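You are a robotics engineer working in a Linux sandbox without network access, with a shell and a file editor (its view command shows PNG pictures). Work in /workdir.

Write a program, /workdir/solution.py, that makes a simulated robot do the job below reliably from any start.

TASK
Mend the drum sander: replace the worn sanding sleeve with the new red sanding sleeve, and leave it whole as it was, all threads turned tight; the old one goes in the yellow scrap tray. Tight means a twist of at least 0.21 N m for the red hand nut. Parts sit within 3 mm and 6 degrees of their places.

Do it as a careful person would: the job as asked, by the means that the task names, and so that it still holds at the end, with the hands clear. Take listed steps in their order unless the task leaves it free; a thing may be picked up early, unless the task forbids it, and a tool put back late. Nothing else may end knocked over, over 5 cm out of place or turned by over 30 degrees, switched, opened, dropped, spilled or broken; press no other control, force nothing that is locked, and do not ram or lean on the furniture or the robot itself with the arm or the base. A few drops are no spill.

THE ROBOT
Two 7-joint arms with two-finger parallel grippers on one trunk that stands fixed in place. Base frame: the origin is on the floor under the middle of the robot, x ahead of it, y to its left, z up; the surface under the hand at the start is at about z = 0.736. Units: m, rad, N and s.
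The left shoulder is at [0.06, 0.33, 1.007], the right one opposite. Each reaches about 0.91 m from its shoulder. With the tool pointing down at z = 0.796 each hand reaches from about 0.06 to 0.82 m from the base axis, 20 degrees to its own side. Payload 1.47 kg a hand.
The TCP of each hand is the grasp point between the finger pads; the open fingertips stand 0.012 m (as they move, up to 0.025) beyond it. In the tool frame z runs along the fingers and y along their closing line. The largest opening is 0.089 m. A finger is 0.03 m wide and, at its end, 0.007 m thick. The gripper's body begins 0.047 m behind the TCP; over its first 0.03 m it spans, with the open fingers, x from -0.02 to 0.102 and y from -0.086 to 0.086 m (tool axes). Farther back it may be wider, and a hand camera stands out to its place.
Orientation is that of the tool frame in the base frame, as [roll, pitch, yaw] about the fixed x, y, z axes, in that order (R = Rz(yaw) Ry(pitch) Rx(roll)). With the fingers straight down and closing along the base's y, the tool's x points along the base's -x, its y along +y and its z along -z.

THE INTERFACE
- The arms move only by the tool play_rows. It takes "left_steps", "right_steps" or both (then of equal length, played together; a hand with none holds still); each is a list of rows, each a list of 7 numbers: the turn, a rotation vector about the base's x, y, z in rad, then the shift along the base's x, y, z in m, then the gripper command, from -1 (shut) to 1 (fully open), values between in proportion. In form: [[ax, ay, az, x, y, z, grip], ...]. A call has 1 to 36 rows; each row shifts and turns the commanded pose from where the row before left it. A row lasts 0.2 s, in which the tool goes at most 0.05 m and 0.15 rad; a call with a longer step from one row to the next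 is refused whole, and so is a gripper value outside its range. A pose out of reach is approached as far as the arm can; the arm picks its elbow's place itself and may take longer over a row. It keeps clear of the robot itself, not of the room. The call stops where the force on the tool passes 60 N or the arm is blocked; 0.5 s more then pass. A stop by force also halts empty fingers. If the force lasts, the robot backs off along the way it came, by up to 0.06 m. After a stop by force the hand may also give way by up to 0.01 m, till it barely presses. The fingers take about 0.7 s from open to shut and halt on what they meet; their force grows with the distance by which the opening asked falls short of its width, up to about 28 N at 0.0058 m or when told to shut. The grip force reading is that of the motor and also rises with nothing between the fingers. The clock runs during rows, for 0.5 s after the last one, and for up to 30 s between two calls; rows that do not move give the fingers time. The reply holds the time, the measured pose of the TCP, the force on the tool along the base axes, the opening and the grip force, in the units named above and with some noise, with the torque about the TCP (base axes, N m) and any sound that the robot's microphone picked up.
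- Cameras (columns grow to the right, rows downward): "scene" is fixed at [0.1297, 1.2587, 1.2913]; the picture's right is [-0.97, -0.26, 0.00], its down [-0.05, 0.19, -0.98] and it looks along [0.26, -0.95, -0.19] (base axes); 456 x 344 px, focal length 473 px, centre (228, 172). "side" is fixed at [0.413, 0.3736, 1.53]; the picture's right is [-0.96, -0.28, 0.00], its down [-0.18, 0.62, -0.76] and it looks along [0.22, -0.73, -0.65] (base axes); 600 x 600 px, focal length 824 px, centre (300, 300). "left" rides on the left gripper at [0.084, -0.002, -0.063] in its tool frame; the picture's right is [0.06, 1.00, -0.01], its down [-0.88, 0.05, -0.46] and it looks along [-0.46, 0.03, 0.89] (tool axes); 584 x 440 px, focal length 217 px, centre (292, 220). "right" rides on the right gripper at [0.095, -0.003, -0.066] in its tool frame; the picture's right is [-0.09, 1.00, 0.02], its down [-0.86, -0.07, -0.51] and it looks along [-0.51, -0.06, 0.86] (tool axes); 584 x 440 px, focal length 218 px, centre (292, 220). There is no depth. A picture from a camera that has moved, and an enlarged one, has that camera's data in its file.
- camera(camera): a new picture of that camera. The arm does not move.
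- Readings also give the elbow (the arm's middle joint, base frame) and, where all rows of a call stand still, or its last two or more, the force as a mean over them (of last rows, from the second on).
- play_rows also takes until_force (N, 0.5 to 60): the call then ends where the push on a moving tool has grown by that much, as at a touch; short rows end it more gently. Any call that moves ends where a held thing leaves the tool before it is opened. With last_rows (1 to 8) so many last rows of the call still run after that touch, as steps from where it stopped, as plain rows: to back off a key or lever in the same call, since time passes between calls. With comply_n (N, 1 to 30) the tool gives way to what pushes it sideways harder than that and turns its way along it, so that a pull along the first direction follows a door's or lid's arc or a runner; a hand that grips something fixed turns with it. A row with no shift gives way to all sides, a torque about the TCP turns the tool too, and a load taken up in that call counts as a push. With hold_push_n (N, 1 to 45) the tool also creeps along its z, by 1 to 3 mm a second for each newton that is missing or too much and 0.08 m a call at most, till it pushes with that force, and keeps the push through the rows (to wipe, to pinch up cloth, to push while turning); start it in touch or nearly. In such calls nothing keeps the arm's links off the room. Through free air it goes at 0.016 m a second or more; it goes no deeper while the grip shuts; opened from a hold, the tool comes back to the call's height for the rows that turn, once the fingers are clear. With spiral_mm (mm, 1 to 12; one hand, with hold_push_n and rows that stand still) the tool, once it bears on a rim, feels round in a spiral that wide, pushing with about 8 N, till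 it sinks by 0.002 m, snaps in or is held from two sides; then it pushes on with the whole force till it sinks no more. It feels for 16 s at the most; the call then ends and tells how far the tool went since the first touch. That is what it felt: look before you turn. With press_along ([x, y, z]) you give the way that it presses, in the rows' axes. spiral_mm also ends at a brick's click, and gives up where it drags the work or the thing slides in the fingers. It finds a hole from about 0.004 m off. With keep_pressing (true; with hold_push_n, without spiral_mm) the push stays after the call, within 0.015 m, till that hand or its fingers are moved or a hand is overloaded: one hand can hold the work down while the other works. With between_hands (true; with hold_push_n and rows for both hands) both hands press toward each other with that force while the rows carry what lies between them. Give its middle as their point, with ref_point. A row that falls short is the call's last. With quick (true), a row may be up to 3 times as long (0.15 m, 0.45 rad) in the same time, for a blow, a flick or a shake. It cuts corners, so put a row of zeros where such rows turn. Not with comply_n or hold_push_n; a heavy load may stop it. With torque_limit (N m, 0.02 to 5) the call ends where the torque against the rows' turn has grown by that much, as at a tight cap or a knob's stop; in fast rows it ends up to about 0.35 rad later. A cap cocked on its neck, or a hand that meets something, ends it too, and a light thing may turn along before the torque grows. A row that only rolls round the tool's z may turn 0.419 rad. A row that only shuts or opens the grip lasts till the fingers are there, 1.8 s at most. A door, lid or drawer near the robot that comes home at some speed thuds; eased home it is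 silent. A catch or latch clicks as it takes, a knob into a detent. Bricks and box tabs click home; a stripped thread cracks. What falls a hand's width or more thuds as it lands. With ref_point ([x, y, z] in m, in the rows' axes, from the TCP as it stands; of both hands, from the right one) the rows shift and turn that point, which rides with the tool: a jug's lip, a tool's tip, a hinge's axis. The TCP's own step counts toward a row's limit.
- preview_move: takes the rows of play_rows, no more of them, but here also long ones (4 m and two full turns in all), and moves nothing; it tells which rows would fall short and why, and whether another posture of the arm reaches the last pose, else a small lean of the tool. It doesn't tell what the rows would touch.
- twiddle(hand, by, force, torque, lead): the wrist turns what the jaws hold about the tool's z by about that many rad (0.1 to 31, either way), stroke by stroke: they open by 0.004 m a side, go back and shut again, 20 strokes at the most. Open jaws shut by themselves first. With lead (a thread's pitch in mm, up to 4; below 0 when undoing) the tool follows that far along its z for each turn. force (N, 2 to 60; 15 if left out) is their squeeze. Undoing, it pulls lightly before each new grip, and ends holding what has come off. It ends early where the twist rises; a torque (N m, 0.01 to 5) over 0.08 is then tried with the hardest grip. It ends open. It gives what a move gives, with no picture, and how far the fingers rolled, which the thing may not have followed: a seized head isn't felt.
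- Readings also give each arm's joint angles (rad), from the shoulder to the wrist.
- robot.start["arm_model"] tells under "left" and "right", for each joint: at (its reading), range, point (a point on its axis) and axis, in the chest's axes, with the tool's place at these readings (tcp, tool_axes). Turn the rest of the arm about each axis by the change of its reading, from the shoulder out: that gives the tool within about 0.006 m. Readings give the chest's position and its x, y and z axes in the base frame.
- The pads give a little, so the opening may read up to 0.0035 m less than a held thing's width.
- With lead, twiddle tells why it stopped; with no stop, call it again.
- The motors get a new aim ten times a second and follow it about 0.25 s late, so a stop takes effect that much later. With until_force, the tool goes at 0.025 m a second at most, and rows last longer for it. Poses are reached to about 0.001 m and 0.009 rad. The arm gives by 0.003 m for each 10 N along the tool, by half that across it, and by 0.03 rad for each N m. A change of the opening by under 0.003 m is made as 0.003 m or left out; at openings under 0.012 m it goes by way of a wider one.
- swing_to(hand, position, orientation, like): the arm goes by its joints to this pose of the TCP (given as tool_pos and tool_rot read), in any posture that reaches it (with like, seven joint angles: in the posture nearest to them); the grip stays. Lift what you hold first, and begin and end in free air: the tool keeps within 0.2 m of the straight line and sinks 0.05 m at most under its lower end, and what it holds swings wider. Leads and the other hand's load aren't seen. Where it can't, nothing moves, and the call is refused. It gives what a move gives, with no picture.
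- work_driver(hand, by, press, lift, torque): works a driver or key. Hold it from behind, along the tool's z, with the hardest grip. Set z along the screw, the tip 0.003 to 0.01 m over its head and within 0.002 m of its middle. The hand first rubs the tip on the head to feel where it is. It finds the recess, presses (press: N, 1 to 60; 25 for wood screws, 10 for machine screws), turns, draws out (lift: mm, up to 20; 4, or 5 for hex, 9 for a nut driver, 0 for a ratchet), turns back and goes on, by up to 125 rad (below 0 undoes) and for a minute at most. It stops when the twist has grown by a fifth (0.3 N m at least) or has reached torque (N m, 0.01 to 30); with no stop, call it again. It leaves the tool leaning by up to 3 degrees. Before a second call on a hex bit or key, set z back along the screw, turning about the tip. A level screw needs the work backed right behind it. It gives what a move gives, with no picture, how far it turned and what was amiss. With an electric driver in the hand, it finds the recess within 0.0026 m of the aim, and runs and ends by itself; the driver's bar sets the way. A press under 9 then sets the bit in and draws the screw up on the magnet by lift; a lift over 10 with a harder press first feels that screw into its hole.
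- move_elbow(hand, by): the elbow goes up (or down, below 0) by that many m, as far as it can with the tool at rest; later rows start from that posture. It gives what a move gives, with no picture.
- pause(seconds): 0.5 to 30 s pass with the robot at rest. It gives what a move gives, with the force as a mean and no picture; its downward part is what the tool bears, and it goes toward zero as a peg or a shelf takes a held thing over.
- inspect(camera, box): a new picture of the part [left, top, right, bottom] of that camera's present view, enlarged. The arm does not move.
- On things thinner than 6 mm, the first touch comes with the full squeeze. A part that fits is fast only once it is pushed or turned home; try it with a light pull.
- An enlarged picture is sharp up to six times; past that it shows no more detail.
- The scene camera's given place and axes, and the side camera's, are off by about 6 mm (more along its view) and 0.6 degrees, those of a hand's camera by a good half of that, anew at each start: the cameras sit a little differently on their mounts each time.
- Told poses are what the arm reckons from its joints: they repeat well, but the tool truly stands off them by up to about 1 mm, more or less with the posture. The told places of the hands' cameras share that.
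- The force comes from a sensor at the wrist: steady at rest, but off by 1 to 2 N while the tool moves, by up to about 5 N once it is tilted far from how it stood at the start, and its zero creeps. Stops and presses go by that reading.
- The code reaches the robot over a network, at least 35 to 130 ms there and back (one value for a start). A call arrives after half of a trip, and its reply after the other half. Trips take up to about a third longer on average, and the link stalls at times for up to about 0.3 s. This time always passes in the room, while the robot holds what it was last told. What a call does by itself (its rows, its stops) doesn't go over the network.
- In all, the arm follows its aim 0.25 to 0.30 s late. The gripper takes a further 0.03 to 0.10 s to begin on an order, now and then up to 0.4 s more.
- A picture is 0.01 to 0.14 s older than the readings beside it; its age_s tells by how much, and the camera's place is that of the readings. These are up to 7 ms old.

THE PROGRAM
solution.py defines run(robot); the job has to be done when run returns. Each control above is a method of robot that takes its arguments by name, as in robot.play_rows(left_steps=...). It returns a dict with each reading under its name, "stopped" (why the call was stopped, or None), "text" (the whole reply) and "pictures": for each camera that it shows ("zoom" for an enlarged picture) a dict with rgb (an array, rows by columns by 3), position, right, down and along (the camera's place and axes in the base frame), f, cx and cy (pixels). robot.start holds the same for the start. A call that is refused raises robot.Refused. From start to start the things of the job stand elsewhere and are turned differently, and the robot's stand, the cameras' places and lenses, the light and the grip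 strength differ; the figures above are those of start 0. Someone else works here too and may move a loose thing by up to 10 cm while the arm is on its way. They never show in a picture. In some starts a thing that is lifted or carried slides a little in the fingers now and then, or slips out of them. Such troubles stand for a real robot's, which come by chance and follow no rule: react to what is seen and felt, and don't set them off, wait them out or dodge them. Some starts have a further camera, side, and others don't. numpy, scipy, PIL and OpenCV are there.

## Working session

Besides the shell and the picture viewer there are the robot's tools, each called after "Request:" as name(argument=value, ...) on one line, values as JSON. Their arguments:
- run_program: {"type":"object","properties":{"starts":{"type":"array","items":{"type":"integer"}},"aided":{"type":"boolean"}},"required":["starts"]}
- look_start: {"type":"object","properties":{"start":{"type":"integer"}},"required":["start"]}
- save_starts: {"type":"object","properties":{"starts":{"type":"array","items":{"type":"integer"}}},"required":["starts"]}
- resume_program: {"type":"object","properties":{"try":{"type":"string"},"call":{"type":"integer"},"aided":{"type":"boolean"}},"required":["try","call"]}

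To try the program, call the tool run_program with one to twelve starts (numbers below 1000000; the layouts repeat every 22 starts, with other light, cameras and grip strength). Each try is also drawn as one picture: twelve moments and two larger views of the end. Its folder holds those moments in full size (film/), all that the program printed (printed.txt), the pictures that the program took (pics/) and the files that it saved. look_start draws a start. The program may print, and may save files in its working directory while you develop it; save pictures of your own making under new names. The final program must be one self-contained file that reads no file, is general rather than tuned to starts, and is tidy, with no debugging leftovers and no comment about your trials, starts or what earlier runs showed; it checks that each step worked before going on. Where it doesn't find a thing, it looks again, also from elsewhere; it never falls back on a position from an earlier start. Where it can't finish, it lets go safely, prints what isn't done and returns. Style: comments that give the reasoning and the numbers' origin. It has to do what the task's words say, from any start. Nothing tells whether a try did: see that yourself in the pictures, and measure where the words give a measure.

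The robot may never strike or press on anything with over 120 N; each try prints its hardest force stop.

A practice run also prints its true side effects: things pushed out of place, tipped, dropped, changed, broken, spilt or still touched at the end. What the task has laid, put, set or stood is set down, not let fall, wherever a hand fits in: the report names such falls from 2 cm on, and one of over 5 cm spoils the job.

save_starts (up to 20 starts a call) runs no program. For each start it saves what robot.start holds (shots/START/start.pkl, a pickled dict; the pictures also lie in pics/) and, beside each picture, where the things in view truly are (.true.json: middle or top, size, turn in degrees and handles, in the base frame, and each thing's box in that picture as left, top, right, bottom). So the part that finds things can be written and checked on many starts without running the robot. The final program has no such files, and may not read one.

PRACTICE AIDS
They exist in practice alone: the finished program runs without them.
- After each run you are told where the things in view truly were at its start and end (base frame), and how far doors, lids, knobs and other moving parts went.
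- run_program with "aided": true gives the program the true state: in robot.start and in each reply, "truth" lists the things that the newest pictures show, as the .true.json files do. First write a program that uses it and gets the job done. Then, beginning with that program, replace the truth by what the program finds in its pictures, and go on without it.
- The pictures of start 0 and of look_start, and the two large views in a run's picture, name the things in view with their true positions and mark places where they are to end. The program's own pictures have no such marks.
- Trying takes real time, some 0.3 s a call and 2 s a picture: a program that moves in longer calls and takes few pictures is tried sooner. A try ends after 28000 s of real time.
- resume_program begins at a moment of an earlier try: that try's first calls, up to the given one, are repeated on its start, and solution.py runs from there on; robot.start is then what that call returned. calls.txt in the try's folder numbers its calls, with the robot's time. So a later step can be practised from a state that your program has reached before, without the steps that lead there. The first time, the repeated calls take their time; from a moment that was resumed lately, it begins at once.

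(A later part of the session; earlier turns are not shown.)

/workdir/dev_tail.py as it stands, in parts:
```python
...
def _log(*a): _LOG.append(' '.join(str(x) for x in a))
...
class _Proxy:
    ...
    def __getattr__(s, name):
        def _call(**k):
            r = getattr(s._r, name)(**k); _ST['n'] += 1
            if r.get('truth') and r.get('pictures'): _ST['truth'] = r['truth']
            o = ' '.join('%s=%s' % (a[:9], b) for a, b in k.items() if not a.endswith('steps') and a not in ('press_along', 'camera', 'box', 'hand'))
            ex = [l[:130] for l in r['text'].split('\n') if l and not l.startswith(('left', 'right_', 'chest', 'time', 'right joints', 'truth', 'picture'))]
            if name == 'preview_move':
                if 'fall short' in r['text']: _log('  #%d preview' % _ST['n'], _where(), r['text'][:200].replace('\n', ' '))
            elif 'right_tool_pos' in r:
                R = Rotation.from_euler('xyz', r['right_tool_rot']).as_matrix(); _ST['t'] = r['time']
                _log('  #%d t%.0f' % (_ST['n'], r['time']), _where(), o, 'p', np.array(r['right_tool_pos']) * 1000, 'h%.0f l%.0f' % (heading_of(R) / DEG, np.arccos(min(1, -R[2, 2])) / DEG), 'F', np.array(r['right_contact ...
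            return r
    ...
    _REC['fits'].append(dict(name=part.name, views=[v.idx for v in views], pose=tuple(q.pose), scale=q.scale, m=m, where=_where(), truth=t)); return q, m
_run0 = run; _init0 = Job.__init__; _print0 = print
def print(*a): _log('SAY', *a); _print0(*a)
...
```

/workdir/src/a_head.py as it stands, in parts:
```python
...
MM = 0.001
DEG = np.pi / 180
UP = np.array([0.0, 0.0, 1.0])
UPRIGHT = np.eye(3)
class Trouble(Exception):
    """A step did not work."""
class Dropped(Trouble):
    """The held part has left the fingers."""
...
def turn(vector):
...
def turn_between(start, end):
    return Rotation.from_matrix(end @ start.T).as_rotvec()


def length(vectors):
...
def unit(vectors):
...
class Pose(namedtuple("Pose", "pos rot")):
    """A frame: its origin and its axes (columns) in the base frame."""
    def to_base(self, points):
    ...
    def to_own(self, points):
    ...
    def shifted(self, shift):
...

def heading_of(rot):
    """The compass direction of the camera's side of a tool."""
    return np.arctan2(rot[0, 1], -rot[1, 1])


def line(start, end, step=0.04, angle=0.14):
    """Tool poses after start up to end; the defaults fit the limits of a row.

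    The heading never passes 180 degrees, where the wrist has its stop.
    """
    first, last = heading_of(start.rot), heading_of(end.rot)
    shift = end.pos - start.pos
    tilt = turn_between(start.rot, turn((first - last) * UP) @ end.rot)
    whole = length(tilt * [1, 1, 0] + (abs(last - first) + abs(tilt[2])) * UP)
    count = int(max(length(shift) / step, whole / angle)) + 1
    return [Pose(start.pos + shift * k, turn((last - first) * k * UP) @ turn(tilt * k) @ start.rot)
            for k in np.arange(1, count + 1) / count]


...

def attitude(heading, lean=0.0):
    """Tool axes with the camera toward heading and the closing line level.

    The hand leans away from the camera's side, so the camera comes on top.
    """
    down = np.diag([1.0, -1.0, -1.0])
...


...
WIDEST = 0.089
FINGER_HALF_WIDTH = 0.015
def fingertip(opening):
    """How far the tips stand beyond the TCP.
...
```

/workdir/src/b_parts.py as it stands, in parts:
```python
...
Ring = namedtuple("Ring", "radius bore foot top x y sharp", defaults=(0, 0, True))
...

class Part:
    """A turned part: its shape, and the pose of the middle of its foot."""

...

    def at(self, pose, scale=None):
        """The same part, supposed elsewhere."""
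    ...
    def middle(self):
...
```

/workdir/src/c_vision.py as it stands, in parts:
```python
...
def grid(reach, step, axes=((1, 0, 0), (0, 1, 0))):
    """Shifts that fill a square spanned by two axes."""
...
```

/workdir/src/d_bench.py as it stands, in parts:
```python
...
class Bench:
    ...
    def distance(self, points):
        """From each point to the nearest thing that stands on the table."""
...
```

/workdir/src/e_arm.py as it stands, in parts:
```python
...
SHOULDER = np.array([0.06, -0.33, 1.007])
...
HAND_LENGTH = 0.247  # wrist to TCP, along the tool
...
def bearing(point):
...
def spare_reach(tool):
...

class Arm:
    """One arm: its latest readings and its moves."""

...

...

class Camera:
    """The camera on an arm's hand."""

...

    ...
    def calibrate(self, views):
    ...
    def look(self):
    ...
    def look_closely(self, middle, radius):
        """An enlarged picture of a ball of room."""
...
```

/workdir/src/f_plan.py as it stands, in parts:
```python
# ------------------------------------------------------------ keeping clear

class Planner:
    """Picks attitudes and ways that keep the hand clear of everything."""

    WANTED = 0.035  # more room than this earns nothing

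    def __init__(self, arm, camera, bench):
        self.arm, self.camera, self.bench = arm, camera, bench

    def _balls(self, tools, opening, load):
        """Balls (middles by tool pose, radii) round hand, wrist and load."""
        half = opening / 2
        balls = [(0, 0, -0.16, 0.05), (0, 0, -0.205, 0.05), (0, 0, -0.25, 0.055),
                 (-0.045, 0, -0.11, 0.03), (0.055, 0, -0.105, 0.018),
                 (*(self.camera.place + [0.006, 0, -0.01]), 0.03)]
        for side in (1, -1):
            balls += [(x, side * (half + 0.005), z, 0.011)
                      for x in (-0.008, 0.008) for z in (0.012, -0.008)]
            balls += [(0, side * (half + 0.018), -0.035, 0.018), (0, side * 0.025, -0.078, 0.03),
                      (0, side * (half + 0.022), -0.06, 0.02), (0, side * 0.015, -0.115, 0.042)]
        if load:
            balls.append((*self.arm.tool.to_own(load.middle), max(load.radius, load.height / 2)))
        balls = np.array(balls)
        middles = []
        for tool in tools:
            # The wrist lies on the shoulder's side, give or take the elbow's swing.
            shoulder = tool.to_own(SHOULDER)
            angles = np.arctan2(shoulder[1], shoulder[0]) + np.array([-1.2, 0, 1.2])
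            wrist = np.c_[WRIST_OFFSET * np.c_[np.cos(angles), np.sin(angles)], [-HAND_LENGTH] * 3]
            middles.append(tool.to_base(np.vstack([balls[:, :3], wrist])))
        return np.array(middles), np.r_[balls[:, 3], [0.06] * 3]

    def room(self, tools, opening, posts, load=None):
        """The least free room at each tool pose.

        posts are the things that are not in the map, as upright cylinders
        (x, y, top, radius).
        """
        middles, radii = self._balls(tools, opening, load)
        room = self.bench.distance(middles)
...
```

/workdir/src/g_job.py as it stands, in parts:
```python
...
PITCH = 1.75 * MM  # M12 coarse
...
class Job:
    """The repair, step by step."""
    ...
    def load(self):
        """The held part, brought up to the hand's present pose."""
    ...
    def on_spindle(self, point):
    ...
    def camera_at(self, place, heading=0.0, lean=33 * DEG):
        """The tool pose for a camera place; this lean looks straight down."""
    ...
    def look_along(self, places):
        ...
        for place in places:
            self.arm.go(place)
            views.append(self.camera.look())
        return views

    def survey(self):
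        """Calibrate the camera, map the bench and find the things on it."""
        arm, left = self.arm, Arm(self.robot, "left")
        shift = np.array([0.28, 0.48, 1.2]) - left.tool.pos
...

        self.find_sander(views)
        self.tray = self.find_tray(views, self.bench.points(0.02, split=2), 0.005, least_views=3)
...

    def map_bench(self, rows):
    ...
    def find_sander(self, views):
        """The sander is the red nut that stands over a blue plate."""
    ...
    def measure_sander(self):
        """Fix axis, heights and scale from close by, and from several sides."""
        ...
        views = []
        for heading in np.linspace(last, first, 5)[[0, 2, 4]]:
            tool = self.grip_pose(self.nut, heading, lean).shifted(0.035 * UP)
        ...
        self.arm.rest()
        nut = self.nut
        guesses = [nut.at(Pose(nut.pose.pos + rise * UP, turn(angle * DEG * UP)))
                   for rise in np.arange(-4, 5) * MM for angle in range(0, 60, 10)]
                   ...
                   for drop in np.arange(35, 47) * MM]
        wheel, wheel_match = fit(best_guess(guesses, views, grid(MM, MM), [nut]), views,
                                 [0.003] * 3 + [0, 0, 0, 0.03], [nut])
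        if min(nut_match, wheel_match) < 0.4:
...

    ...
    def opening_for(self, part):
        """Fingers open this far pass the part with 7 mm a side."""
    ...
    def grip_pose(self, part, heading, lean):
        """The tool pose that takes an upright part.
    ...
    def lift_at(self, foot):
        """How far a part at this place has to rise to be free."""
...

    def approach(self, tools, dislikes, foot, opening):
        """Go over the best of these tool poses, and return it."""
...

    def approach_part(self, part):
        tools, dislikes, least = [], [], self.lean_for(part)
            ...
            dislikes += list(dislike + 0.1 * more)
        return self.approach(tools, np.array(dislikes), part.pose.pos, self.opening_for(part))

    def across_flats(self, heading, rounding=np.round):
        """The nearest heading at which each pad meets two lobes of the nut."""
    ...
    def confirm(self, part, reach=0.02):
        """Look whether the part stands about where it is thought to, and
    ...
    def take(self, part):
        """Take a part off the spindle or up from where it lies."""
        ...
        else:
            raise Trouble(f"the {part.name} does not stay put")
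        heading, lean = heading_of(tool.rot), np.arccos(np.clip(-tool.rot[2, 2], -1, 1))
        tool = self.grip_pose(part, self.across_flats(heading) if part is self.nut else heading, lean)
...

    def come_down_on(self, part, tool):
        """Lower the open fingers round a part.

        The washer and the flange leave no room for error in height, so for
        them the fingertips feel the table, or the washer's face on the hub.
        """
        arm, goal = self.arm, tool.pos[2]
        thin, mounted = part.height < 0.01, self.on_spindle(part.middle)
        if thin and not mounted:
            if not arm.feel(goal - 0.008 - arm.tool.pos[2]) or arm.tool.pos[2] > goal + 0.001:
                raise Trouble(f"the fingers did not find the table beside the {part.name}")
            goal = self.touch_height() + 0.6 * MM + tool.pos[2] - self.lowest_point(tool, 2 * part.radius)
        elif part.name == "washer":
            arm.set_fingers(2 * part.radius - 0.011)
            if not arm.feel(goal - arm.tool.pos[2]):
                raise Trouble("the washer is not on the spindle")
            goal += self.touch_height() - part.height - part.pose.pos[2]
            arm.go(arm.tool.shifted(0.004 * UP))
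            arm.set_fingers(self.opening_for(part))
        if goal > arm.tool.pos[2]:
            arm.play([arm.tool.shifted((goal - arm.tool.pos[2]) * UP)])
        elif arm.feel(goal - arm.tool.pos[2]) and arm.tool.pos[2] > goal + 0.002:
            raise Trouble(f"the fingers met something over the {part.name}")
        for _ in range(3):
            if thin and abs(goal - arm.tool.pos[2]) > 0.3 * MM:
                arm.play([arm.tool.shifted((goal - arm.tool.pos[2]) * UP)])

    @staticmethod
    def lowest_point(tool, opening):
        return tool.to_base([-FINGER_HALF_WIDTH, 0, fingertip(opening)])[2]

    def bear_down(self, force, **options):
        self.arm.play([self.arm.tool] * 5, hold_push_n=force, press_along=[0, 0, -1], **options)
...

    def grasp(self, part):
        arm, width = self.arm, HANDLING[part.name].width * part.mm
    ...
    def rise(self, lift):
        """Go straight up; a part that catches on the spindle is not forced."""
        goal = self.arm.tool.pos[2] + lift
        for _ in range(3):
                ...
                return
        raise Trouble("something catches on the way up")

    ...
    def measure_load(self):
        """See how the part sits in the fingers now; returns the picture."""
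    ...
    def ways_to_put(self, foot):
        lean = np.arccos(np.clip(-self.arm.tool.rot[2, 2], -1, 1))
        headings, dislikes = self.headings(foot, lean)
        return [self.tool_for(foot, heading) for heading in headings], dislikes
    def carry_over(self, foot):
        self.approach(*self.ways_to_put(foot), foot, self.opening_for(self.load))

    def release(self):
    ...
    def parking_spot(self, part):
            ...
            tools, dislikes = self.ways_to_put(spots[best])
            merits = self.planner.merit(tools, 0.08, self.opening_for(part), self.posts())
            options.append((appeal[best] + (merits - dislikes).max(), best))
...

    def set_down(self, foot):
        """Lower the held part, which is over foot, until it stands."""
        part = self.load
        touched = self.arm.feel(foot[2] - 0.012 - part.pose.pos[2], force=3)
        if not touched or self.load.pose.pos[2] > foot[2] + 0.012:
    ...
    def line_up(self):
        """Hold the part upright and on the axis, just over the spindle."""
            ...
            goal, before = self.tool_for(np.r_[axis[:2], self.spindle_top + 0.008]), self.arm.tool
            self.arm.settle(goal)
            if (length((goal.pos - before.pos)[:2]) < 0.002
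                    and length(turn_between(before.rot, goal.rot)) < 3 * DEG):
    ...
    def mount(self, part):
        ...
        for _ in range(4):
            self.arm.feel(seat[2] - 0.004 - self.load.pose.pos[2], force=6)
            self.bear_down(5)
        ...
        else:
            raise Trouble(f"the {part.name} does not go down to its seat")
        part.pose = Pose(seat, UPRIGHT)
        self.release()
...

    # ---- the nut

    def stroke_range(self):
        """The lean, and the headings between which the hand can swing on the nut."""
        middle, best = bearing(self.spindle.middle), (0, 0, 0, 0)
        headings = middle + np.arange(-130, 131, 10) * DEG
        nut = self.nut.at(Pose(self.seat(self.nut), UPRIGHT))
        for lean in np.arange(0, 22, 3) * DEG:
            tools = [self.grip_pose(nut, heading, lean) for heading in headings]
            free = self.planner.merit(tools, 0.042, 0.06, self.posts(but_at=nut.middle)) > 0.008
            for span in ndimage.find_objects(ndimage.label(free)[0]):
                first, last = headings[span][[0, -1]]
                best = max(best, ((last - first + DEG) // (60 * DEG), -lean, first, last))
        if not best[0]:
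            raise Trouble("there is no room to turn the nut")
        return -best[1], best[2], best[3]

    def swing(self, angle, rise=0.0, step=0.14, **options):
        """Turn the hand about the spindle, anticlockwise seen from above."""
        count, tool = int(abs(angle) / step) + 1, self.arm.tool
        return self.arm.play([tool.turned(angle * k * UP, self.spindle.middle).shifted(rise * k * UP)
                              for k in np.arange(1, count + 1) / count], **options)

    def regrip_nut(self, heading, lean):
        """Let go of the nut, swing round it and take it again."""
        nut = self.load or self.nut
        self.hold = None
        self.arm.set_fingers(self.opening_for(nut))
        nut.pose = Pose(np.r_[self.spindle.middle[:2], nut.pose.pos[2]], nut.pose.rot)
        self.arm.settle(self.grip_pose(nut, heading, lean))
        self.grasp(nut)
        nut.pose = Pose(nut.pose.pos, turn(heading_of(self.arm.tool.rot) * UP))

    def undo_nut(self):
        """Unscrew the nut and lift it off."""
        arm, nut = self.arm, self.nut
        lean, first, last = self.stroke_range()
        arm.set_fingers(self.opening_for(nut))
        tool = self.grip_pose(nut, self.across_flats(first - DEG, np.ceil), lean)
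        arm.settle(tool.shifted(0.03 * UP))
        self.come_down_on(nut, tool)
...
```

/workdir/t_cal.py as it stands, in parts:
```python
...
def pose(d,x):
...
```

```bash
cd /workdir
cat > ed.py <<'E'
def sub(f,old,new,n=1):
    p='/workdir/src/'+f if not f.startswith('/') else f; s=open(p).read(); assert s.count(old)>=1,('missing',old[:60]); assert n==0 or s.count(old)==n,('count',s.count(old),old[:60]); open(p,'w').write(s.replace(old,new))
def span(f,a,b,new):
    p='/workdir/src/'+f if not f.startswith('/') else f; s=open(p).read(); i=s.index(a); j=s.index(b,i) if b else len(s); open(p,'w').write(s[:i]+new+s[j:])
E
python3 - <<'E'
from ed import *
span('b_parts.py','NUT = [','class Part','''NUT = [Ring(13.0, 6.45, 0, 7.5, sharp=False), Ring(17.1, 6.45, 7.5, 22.0)] + [
    Ring(5.9, 0, 7.5, 22.0, 16.25 * np.cos(k * 60 * DEG), 16.25 * np.sin(k * 60 * DEG))
    for k in range(6)]
WASHER = [Ring(17.1, 8.65, 0, 5.1)]
WHEEL = [Ring(18.2, 8.55, 18.0, 34.7), Ring(28.55, 8.55, 1.0, 18.0),
         Ring(50.0, 8.55, 0, 17.5, sharp=False)]
SPACER = [Ring(13.67, 8.6, 0, 20.1)]
FLANGE = [Ring(29.4, 8.6, 0, 7.9)]
SLEEVE = [Ring(28.0, 25.95, 0, 59.9)]
DRUM = [Ring(25.3, 0, 0, 61.1)]


''')
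span('a_head.py','def line(','def attitude(','''def lean_of(rot):
    return np.arccos(np.clip(-rot[2, 2], -1, 1))


def line(start, end, step=0.04):
    """Poses after start up to end, each within the limits of one row."""
    shift, vector = end.pos - start.pos, turn_between(start.rot, end.rot)
    count = int(max(length(shift) / step, length(vector) / 0.14)) + 1
    return [Pose(start.pos + shift * k, turn(vector * k) @ start.rot)
            for k in np.arange(1, count + 1) / count]


''')
sub('a_head.py','return Rotation.from_matrix(end @ start.T).as_rotvec()','return Rotation.from_matrix(end @ np.swapaxes(start, -1, -2)).as_rotvec()')
sub('a_head.py','''def heading_of(''','''def stacked(poses):
    """Many poses as one whose fields have a leading axis."""
    return Pose(*map(np.array, zip(*poses)))


def heading_of(''')
span('e_arm.py','class Arm:','class Camera:','''class Chain:
    """The arm's links; works on many postures at once."""

    def __init__(self, start, side):
        model = start["arm_model"][side]
        chest = Pose(np.array(start["chest position"]), np.transpose(start["chest axes"]))
        self.zero, self.limits = np.array(model["at"]), np.transpose(model["range"])
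        self.points, self.axes = chest.to_base(model["point"]), unit(model["axis"] @ chest.rot.T)
        self.tool = Pose(chest.to_base(model["tcp"]), chest.rot @ np.transpose(model["tool_axes"]))

    def unfold(self, postures):
        """The tool's poses, and a point on each joint's axis and that axis."""
        shift, rot = np.zeros((len(postures), 3)), np.tile(UPRIGHT, (len(postures), 1, 1))
        points, axes = [], []
        for point, axis, angles in zip(self.points, self.axes, (postures - self.zero).T):
            points.append(rot @ point + shift)
            axes.append(rot @ axis)
            rot = turn(axes[-1] * angles[:, None]) @ rot
            shift = points[-1] - rot @ point
        tools = Pose(rot @ self.tool.pos + shift, rot @ self.tool.rot)
        return tools, np.stack(points, axis=1), np.stack(axes, axis=1)

    def follow(self, postures, goals, rounds=3):
        """Bring the tool to the goals with the least joint motion, as the
        robot does in rows.  Returns the postures, and which are sound."""
        for _ in range(rounds):
            tools, points, axes = self.unfold(postures)
            errors = np.c_[goals.pos - tools.pos, turn_between(tools.rot, goals.rot)]
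            effects = np.concatenate([np.cross(axes, tools.pos[:, None] - points), axes], axis=2)
            damped = np.swapaxes(effects, 1, 2) @ effects + 2e-4 * np.eye(6)
            steps = (effects @ np.linalg.solve(damped, errors[..., None]))[..., 0]
            postures = postures + steps / np.maximum(1, abs(steps).max(axis=1) / 0.3)[:, None]
        within = (postures > self.limits[0] + 0.1) & (postures < self.limits[1] - 0.1)
        return postures, within.all(axis=1) & (length(errors) < 0.005)

    def solve(self, goals, swing=0.0):
        """Postures with the elbow up, or swung to the left, and the wrist unwound."""
        facing = bearing((goals.pos - HAND_LENGTH * goals.rot[:, :, 2]).T)
        rots = np.moveaxis(goals.rot, 0, -1)
        seeds = np.broadcast_arrays(facing + swing, 0.3, -swing, 2.0, 0.0,
                                    1.0 - 1.3 * lean_of(rots), facing - heading_of(rots))
        return self.follow(np.transpose(seeds), goals, rounds=25)


class Arm:
    """One arm: its latest readings and its moves.

    Rows are steps from the commanded pose, so that is kept as aim; the
    measured pose, tool, scatters round it by half a millimetre.
    """

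    def __init__(self, robot, side):
        self.robot, self.side = robot, side
        self.chain = Chain(robot.start, side)
        self.asked_opening = WIDEST
        self.least_opening = 0.0  # under this, what was held is gone
        self._read(robot.start)

    def _read(self, reply, aim=None):
        """Take in a reply; returns why the arm stopped early, if it did."""
        def reading(name):
            return np.array(reply[f"{self.side}_{name}"])

        self.tool = Pose(reading("tool_pos"),
                         Rotation.from_euler("xyz", reading("tool_rot")).as_matrix())
        self.force, self.moment = reading("contact_force"), reading("moment")
        self.joints, self.opening = reading("joint angles"), float(reading("gripper_width"))
        stop = reply.get("stopped") or ("out of reach" if "out of reach" in reply["text"] else None)
        self.aim = self.tool if stop or aim is None else aim
        if self.least_opening and (self.opening < self.least_opening or "left the tool" in str(stop)):
            self.least_opening = 0.0
            raise Dropped("it slipped out of the fingers")
        return stop

    def play(self, poses, **options):
        """Go through the poses; returns why the arm stopped early, if it did."""
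        grip = 2 * self.asked_opening / WIDEST - 1
        for first in range(0, len(poses), 36):
            part = poses[first:first + 36]
            rows = [np.r_[turn_between(a.rot, b.rot), b.pos - a.pos, grip].tolist()
                    for a, b in zip([self.aim] + part, part)]
            stop = self._read(self.robot.play_rows(**{f"{self.side}_steps": rows}, **options), part[-1])
            if stop:
                return stop
        return None

    def rest(self, seconds=0.5):
        self._read(self.robot.pause(seconds=seconds), self.aim)

    def go(self, goal):
        """Move straight through free air."""
        for _ in range(3):
            stop = self.play(line(self.aim, goal) + [goal])
            if stop:
                raise Trouble(stop)
            if length(self.tool.pos - goal.pos) < 1.5 * MM:
                return
            self.aim = self.tool

    def swing(self, goal, posture=None):
        """Move through free air by the joints, into a chosen posture."""
        if posture is None:
            posture = self.chain.solve(stacked([goal]), swing=0.4)[0][0]
        try:
            stop = self._read(self.robot.swing_to(
                hand=self.side, position=goal.pos.tolist(), like=posture.tolist(),
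                orientation=Rotation.from_matrix(goal.rot).as_euler("xyz").tolist()), goal)
        except self.robot.Refused as refusal:
            stop = str(refusal)
        if stop:
            raise Trouble(stop)

    def settle(self, goal, tolerance=(0.5, 0.5, 1.0)):
        """Go to a pose, and try to come within so many mm along each axis."""
        self.go(goal)
        for _ in range(6):
            error = self.tool.pos - goal.pos
            if length(error / tolerance) < MM:
                break
            self.aim = self.aim.shifted(0.5 * error)
            self.go(goal)

    def feel(self, height, force=4.0):
        """Take the TCP straight up or down to a height, or until something
        resists; tells whether it did.

        The reading wavers by 1 to 2 N in motion, so a stop counts only if it
        comes again at the same place.
        """
        start, last = self.aim, None
        for _ in range(5):
            end = start.shifted((height - start.pos[2]) * UP)
            stop = self.play(line(self.aim, end, step=0.004), until_force=force)
            if not stop:
                return False
            if "as was asked" not in stop:
                raise Trouble(stop)
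            self.aim = start.shifted((self.tool.pos[2] - start.pos[2]) * UP)
            if last is not None and abs(self.tool.pos[2] - last) < 0.5 * MM:
                break
            last = self.tool.pos[2]
        return True

    def feel_round(self, force):
        """Push down and search in a spiral for the place where it sinks in."""
        self.play([self.aim] * 5, hold_push_n=force, press_along=[0, 0, -1], spiral_mm=3)
        self.aim = self.tool

    def set_fingers(self, opening):
        self.asked_opening, self.least_opening = min(opening, WIDEST), 0.0
        self.play([self.aim] * 2)


''')
open('/workdir/src/f_plan.py','w').write('''# ------------------------------------------------------------ keeping clear

class Planner:
    """Picks postures and ways that keep hand and arm clear of everything.

    Things that are not in the bench's map are passed in as posts: upright
    cylinders (x, y, top, radius).
    """

    WANTED = 0.035  # more room than this earns nothing

    def __init__(self, arm, camera, bench):
        self.arm, self.chain, self.camera, self.bench = arm, arm.chain, camera, bench

    def _hand_balls(self, opening, load):
        """Balls (x, y, z, radius; tool frame) round fingers, palm, camera and load."""
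        half = opening / 2
        balls = [(0, 0, -0.16, 0.05), (0, 0, -0.205, 0.05), (0, 0, -0.25, 0.055),
                 (-0.045, 0, -0.11, 0.03), (0.055, 0, -0.105, 0.018),
                 (*(self.camera.place + [0.006, 0, -0.01]), 0.03)]
        for side in (1, -1):
            balls += [(x, side * (half + 0.005), z, 0.011)
                      for x in (-0.008, 0.008) for z in (0.012, -0.008)]
            balls += [(0, side * (half + 0.018), -0.035, 0.018), (0, side * 0.025, -0.078, 0.03),
                      (0, side * (half + 0.022), -0.06, 0.02), (0, side * 0.015, -0.115, 0.042)]
        if load:
            balls.append((*self.arm.tool.to_own(load.middle), max(load.radius, load.height / 2)))
        return np.array(balls)

    def room(self, postures, opening, posts, load=None):
        """The least free room round hand and forearm in each posture."""
        tools, points, axes = self.chain.unfold(postures)
        hand = self._hand_balls(opening, load)
        # The elbow's housing stands out 0.125 m along its axis.
        links = [points[:, 3] + across * axes[:, 3] for across in (-0.065, 0.065)]
        links += [points[:, 5] - back * axes[:, 4] + across * axes[:, 5]
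                  for back in (0, 0.08, 0.16) for across in (-0.03, 0.03)]
        links += [points[:, 5] - 0.25 * axes[:, 4] + across * axes[:, 3] for across in (-0.05, 0.05)]
        middles = np.concatenate([tools.pos[:, None] + hand[:, :3] @ np.swapaxes(tools.rot, 1, 2),
                                  np.stack(links, axis=1)], axis=1)
        room = self.bench.distance(middles)
        for x, y, top, radius in posts:
            beside, over = length(middles[..., :2] - [x, y]) - radius, middles[..., 2] - top
            room = np.minimum(room, np.hypot(beside.clip(0), over.clip(0)))
        return (room - np.r_[hand[:, 3], [0.06] * len(links)]).min(axis=1)

    def _slide(self, postures, starts, shifts):
        """The postures along straight shifts of the tool, and which ways are sound."""
        trail, sound = [postures], True
        for share in np.linspace(0, 1, 9)[1:]:
            postures, fine = self.chain.follow(postures, starts.shifted(share * shifts))
            sound = sound & fine
            trail.append(postures)
        return np.array(trail), sound

    def rate(self, tools, lift, opening, posts):
        """How well each tool pose can be reached from lift above it (the room
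        left, so under 0 is bad), and the posture to have up there."""
        tools, merits, tops = stacked(tools), [], []
        for swing in (0.0, 0.7, 1.4):
            postures, solved = self.chain.solve(tools, swing)
            trail, sound = self._slide(postures, tools, lift * UP)
            room = np.minimum(*(self.room(trail[end], opening, posts) for end in (0, -1)))
            # Much joint motion over so short a way means a singular posture.
            unrest = abs(np.diff(trail, axis=0)).sum(axis=0).max(axis=1)
            merit = np.minimum(room, self.WANTED) - 0.015 * (unrest - 0.6).clip(0) - 0.002 * swing
            merits.append(np.where(solved & sound, merit, -1.0))
            tops.append(trail[-1])
        best = np.argmax(merits, axis=0), np.arange(len(tools.pos))
        return np.array(merits)[best], np.array(tops)[best]

    @staticmethod
    def _raised(tool, height, inward):
        """The pose at a height, drawn toward the shoulder as far as needed."""
        toward = unit((SHOULDER - tool.pos) * [1, 1, 0])
        least = min(spare_reach(tool), 0.015)
        tool = tool.shifted(max(0, height - tool.pos[2]) * UP + inward * toward)
        for _ in range(30):
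            if spare_reach(tool) >= least:
                break
            tool = tool.shifted(0.005 * toward)
        return tool

    def travel(self, goal, posture, posts, load=None):
        """Go up, swing over and go down by the shortest roomy way; tells
        whether there is one."""
        arm, table = self.arm, self.bench.table
        posts = posts + [(0, 0, table + 0.01, np.inf)]
        ways = [(self._raised(arm.aim, height, first), self._raised(goal, height, second))
                for height in table + np.arange(0.12, 0.45, 0.04)
                for first, second in ((0, 0), (0.08, 0), (0, 0.08), (0.08, 0.08), (0.16, 0.16))]
        (up, up_sound), (down, down_sound) = (
            self._slide(np.tile(joints, (len(ways), 1)), end, stacked(vias).pos - end.pos)
            for joints, end, vias in zip((arm.joints, posture), (arm.aim, goal), zip(*ways)))
        trail = np.concatenate([up, np.linspace(up[-1], down[-1], 30), down[::-1]])
        room = self.room(trail.reshape(-1, 7), arm.opening, posts, load).reshape(trail.shape[:2])
        path = self.chain.unfold(trail.reshape(-1, 7))[0].pos.reshape(len(trail), -1, 3)
        steps = length(np.diff(path, axis=0)) + 0.05 * abs(np.diff(trail, axis=0)).max(axis=2)
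        costs = (steps * (1 + 40 * (1 - room[1:] / self.WANTED).clip(0) ** 2)).sum(axis=0)
        # A way may be as tight as its ends are, but no tighter.
        free = up_sound & down_sound & (room.min(axis=0) > min(room[0, 0], room[-1, 0], 0.006) - 0.003)
        if not free.any():
            return False
        best = np.where(free, costs, np.inf).argmin()
        if length(ways[best][0].pos - arm.aim.pos) > MM:
            arm.go(ways[best][0])
        arm.swing(ways[best][1], down[-1, best])
        arm.go(goal)
        return True


''')
J='g_job.py'
sub(J,'''            self.arm.go(place)
            views.append''','''            self.arm.swing(place)
            views.append''')
span(J,'        arm, left = self.arm, Arm(self.robot, "left")','        self.find_sander(views)','''        left = Arm(self.robot, "left")
        left.go(Pose(np.array([0.28, 0.48, 1.2]), left.tool.rot))
        self.arm.set_fingers(0.0)

        # These stations lie before the robot's chest, well over all that
        # stands on the table and inside any wall beside it.
        rows = [self.look_along(self.camera_at([x, y, 1.2]) for x in (0.50, 0.58, 0.66)[::way])
                for y, way in ((-0.08, 1), (0.10, -1), (-0.26, 1))]
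        turned = self.look_along(
            self.camera_at([x, y, z], heading * DEG, lean * DEG) for x, y, z, heading, lean in (
                (0.56, -0.18, 1.19, -40, 15), (0.52, -0.24, 1.15, -85, -10), (0.50, -0.05, 1.21, 25, 65),
                (0.52, 0.06, 1.19, 55, 15), (0.50, 0.06, 1.15, 100, -10)))
        views = sum(rows, []) + turned
        self.camera.calibrate(views)
        self.map_bench(rows)
        # One more row to the right, as far as the wall has proved to allow.
        for y in (-0.46, -0.40):
            places = [self.camera_at([x, y, 1.2]) for x in (0.50, 0.58, 0.66)]
            postures, _ = self.arm.chain.solve(stacked(places))
            if self.planner.room(postures, 0.0, []).min() > 0.04:
                rows.append(self.look_along(places))
                views += rows[-1]
                self.map_bench(rows)
                break

''')
span(J,'''        for heading in np.linspace(last, first, 5)''','        nut = self.nut\n        guesses','''        self.arm.set_fingers(WIDEST)
        for heading in np.linspace(last, first, 3):
            self.go_to_best([self.grip_pose(self.nut, heading, lean)], 0.0, 0.035, self.nut.middle)
            views.append(self.camera.look_closely(self.nut.pose.pos, 0.05))
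''')
sub(J,'''grid(MM, MM), [nut]), views,
                                 [0.003] * 3 + [0, 0, 0, 0.03], [nut])''','''grid(MM, MM), cover), views,
                                 [0.003] * 3 + [0, 0, 0, 0.03], cover)''')
sub(J,'''        wheel, wheel_match =''','''        cover = [nut]
        wheel, wheel_match =''')
span(J,'    def approach(self','    def approach_part','''    def go_to_best(self, tools, dislikes, lift, work, opening=None):
        """Go to lift over the best of these tool poses, and return it.

        work is the place whose parts the hand is meant to come near.
        """
        merits, postures = self.planner.rate(tools, lift, opening or self.arm.opening,
                                             self.posts(but_at=work))
        for best in np.argsort(dislikes - merits)[:6]:
            if merits[best] > -0.008 and self.planner.travel(
                    tools[best].shifted(lift * UP), postures[best], self.posts(), self.load):
                return tools[best]
        raise Trouble("there is no free way for the hand")

''')
sub(J,"return self.approach(tools, np.array(dislikes), part.pose.pos, self.opening_for(part))","return self.go_to_best(tools, np.array(dislikes), self.lift_at(part.pose.pos), part.middle)")
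sub(J,"heading, lean = heading_of(tool.rot), np.arccos(np.clip(-tool.rot[2, 2], -1, 1))","heading, lean = heading_of(tool.rot), lean_of(tool.rot)")
sub(J,"lean = np.arccos(np.clip(-self.arm.tool.rot[2, 2], -1, 1))\n        headings, dislikes = self.headings(foot, lean)","headings, dislikes = self.headings(foot, lean_of(self.arm.tool.rot))")
sub(J,"self.approach(*self.ways_to_put(foot), foot, self.opening_for(self.load))","self.go_to_best(*self.ways_to_put(foot), self.lift_at(foot), foot, self.opening_for(self.load))")
span(J,'    def come_down_on','    def grasp','''    def come_down_on(self, part, tool):
        """Lower the open fingers round a part.

        The washer and the flange leave no room for error in height, so for
        them the fingertips feel the table, or the washer's face on the hub.
        """
        arm = self.arm
        if part.height < 0.01 and not self.on_spindle(part.middle):
            error = self.touch(part.pose.pos[2])
        elif part.name == "washer":
            arm.set_fingers(2 * part.radius - 0.011)
            error = self.touch(part.pose.pos[2] + part.height)
            arm.go(arm.aim.shifted(0.003 * UP))
            arm.set_fingers(self.opening_for(part))
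        else:
            if arm.feel(tool.pos[2]) and arm.tool.pos[2] > tool.pos[2] + 0.002:
                raise Trouble(f"the fingers met something over the {part.name}")
            return
        part.pose = part.pose.shifted(error * UP)
        arm.settle(tool.shifted(error * UP), tolerance=(1.5, 1.5, 0.35))

    def touch(self, height):
        """Put the fingertips on a face; returns how far over height it lies."""
        def tips():
            return self.arm.tool.to_base([-FINGER_HALF_WIDTH, 0, fingertip(self.arm.opening)])[2]

        touched = self.arm.feel(self.arm.tool.pos[2] - tips() + height - 0.008)
        if not touched or tips() > height + 0.0035:
            raise Trouble("the fingertips did not come down where they should")
        return tips() - height

''')
span(J,'        goal = self.arm.tool.pos[2] + lift','        raise Trouble("something catches','''        if self.arm.feel(self.arm.tool.pos[2] + lift, force=10):
    ''')
sub(J,"self.planner.merit(tools, 0.08, self.opening_for(part), self.posts())","self.planner.rate(tools, 0.08, self.opening_for(part), self.posts())[0]")
sub(J,"touched = self.arm.feel(foot[2] - 0.012 - part.pose.pos[2], force=3)","touched = self.lower_load(foot[2] - 0.012, force=3)")
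sub(J,'''    def set_down(self''','''    def lower_load(self, height, force):
        """Lower the held part's foot toward a height; tells if it met anything."""
        return self.arm.feel(self.arm.tool.pos[2] + height - self.load.pose.pos[2], force)

    def set_down(self''')
span(J,'''            self.arm.feel(seat[2] - 0.004''','        else:\n            raise Trouble(f"the {part.name} does not go down','''            self.lower_load(seat[2] - 0.006, force=5)
            if self.load.pose.pos[2] < seat[2] + 0.003:
                break
            self.arm.feel_round(8)
''')
sub(J,"            self.arm.settle(goal)\n","            self.arm.settle(goal, tolerance=(0.35, 0.35, 2.0))\n")
span(J,'    # ---- the nut',None,'''    # ---- the nut

    def stroke_range(self):
        """The lean, and the headings between which the hand can swing on the nut."""
        headings = bearing(self.spindle.middle) + np.arange(-130, 131, 10) * DEG
        nut, best = self.nut.at(Pose(self.seat(self.nut), UPRIGHT)), (0, 0, 0, 0)
        for lean in np.arange(0, 22, 3) * DEG:
            tools = [self.grip_pose(nut, heading, lean) for heading in headings]
            free = self.planner.rate(tools, 0.04, 0.06, self.posts(but_at=nut.middle))[0] > 0.008
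            free &= [spare_reach(tool.shifted(0.04 * UP)) > 0.004 for tool in tools]
            for span in ndimage.find_objects(ndimage.label(free)[0]):
                first, last = headings[span][[0, -1]]
                best = max(best, ((last - first + DEG) // (60 * DEG), -lean, first, last))
        if not best[0]:
            raise Trouble("there is no room to turn the nut")
        return -best[1], best[2], best[3]

    def twist(self, steps, threaded=True, **options):
        """Turn the hand about the spindle, row by row (anticlockwise from
        above is positive), and follow the thread if it holds the nut."""
        aim, lead = self.arm.aim, threaded * PITCH / (2 * np.pi)
        return self.arm.play([aim.turned(angle * UP, self.spindle.middle).shifted(lead * angle * UP)
                              for angle in np.cumsum(steps)], **options)

    def steps_to(self, heading, step=0.3):
        """Even steps of the hand's turn; only an upright hand may take long ones."""
        angle = heading - heading_of(self.arm.aim.rot)
        count = int(abs(angle) / min(step, 0.14 if lean_of(self.arm.aim.rot) > 1e-3 else 0.4)) + 1
        return [angle / count] * count

    def regrip_nut(self, heading, lean):
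        """Let go of the nut, swing round it and take it again."""
        nut = self.load or self.nut
        if self.hold:
            self.hold = None
            self.arm.set_fingers(self.opening_for(nut))
        nut.pose = Pose(np.r_[self.spindle.middle[:2], nut.pose.pos[2]], nut.pose.rot)
        headings = heading_of(self.arm.aim.rot) + np.cumsum([0] + self.steps_to(heading) + [0])
        if self.arm.play([self.grip_pose(nut, between, lean) for between in headings]):
            raise Trouble("the hand cannot swing round the nut")
        if length(self.arm.tool.pos - self.arm.aim.pos) > MM:
            self.arm.settle(self.arm.aim)
        self.grasp(nut)
        nut.pose = Pose(nut.pose.pos, turn(heading_of(self.arm.tool.rot) * UP))

    def undo_nut(self):
        """Unscrew the nut and lift it off."""
        arm, nut = self.arm, self.nut
        lean, first, last = self.stroke_range()
        arm.set_fingers(self.opening_for(nut))
        tool = self.grip_pose(nut, self.across_flats(first - DEG, np.ceil), lean)
        arm.settle(tool.shifted(0.03 * UP))
        self.come_down_on(nut, tool)
        while nut.pose.pos[2] < self.spindle_top + 0.003:
            self.regrip_nut(self.across_flats(first - DEG, np.ceil), lean)
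            if self.twist(self.steps_to(last)):
                raise Trouble("the nut does not turn")
            # The thread lets go some 4 mm under the spindle's end.
            if self.load.pose.pos[2] > self.spindle_top - 0.006:
                aim = arm.aim
                if not arm.feel(aim.pos[2] + 0.006, force=4):
                    self.rise(self.lift_at(self.load.pose.pos))
                    return
                arm.play([aim])
        raise Trouble("the nut does not come off")

    def screw_on(self, nut):
        arm, seat = self.arm, self.seat(nut)
        lean, first, last = self.stroke_range()
        self.measure_load()
        self.carry_over(seat)
        self.line_up()
        self.lower_load(self.spindle_top - 0.012, force=4)
        if self.load.pose.pos[2] > self.spindle_top - 0.002:
            arm.feel_round(6)
            self.lower_load(self.spindle_top - 0.012, force=4)
        for _ in range(60):
            near = self.load.pose.pos[2] < seat[2] + 0.004
            arm.play([arm.aim.shifted(-MM * UP)])
            free = arm.moment[2]
            steps = [-0.012] * 4 * near + self.steps_to(first, 0.1 if near else 0.3)
            snug = self.twist(steps, torque_limit=0.1) or arm.moment[2] > free + 0.08
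            self.load
            self.regrip_nut(self.across_flats(last + DEG, np.floor), lean)
            if snug:
                break
        for _ in range(4):
            if self.twist([-0.012] * 36, torque_limit=max(0.05, 0.36 - arm.moment[2])):
                break
        arm.rest()
        self.release()
        self.confirm(nut, reach=0.003)

    # ---- the whole

    def transfer(self, part, put):
        """Take a part and put it somewhere, and try anew after a mishap."""
        for _ in range(3):
            try:
                if not self.hold:
                    self.take(part)
                return put(part)
            except Trouble as trouble:
                print(f"{part.name}: {trouble}; trying again")
                if isinstance(trouble, Dropped):
                    self.load
                    self.hold = None
                    self.camera.look()
                    part.pose = Pose(self.seat(part) if self.on_spindle(part.middle) else np.r_[part.middle[:2], self.bench.table], UPRIGHT)
                self.arm.feel(max(self.arm.tool.pos[2], self.bench.table + 0.21), 10)
        raise Trouble(f"the {part.name} could not be moved")

    def mend(self):
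        parts = self.parts
        self.survey()
        self.measure_sander()
        self.undo_nut()
        for name in ("hand nut", "washer", "brush wheel", "spacer", "flange"):
            self.transfer(parts[name], self.park)
        self.transfer(parts["worn sleeve"], self.scrap)
        for name in ("new sleeve", "flange", "spacer", "brush wheel", "washer"):
            self.transfer(parts[name], self.mount)
        self.transfer(self.nut, self.screw_on)
        self.go_to_best([self.camera_at([0.5, -0.08, 1.2])], 0.0, 0.0, None)


def run(robot):
    Job(robot).mend()
''')
D='/workdir/dev_tail.py'
sub(D,"a not in ('press_along', 'camera', 'box', 'hand'))","a not in ('press_along', 'camera', 'box', 'hand', 'position', 'orientation', 'like'))\n            if 'like' in k: o = 'dq %.2f' % abs(np.array(k['like']) - r['right_joint angles']).max()")
sub(D,"_run0 = run;","""_best0 = Job.go_to_best; _rate0 = Planner.rate; _touch0 = Job.touch
def _rate(self, *a):
    r = _rate0(self, *a); _ST['merits'] = r[0]; return r
def _best(self, tools, *a, **k):
    t = _best0(self, tools, *a, **k); _log('MERIT %.0f of %.0f' % (1000 * _ST['merits'][[x is t for x in tools].index(True)], 1000 * _ST['merits'].max())); return t
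def _touch(self, h):
    e = _touch0(self, h); _log('TOUCHERR %.1f' % (e * 1000)); return e
Job.go_to_best = _best; Planner.rate = _rate; Job.touch = _touch
_run0 = run;""")
E
./build.sh; python3 -c "
import pickle;s=pickle.load(open('/workdir/shots/0/start.pkl','rb'));print(list(s))"
```

```text
1593 solution.py
['stopped', 'text', 'time', 'left_tool_pos', 'left_tool_rot', 'left_contact_force', 'left_moment', 'left_gripper_width', 'left_grasp_force', 'left_joint angles', 'left_elbow', 'right_tool_pos', 'right_tool_rot', 'right_contact_force', 'right_moment', 'right_gripper_width', 'right_grasp_force', 'right_joint angles', 'right_elbow', 'chest position', 'chest axes', 'pictures', 'arm_model']
```

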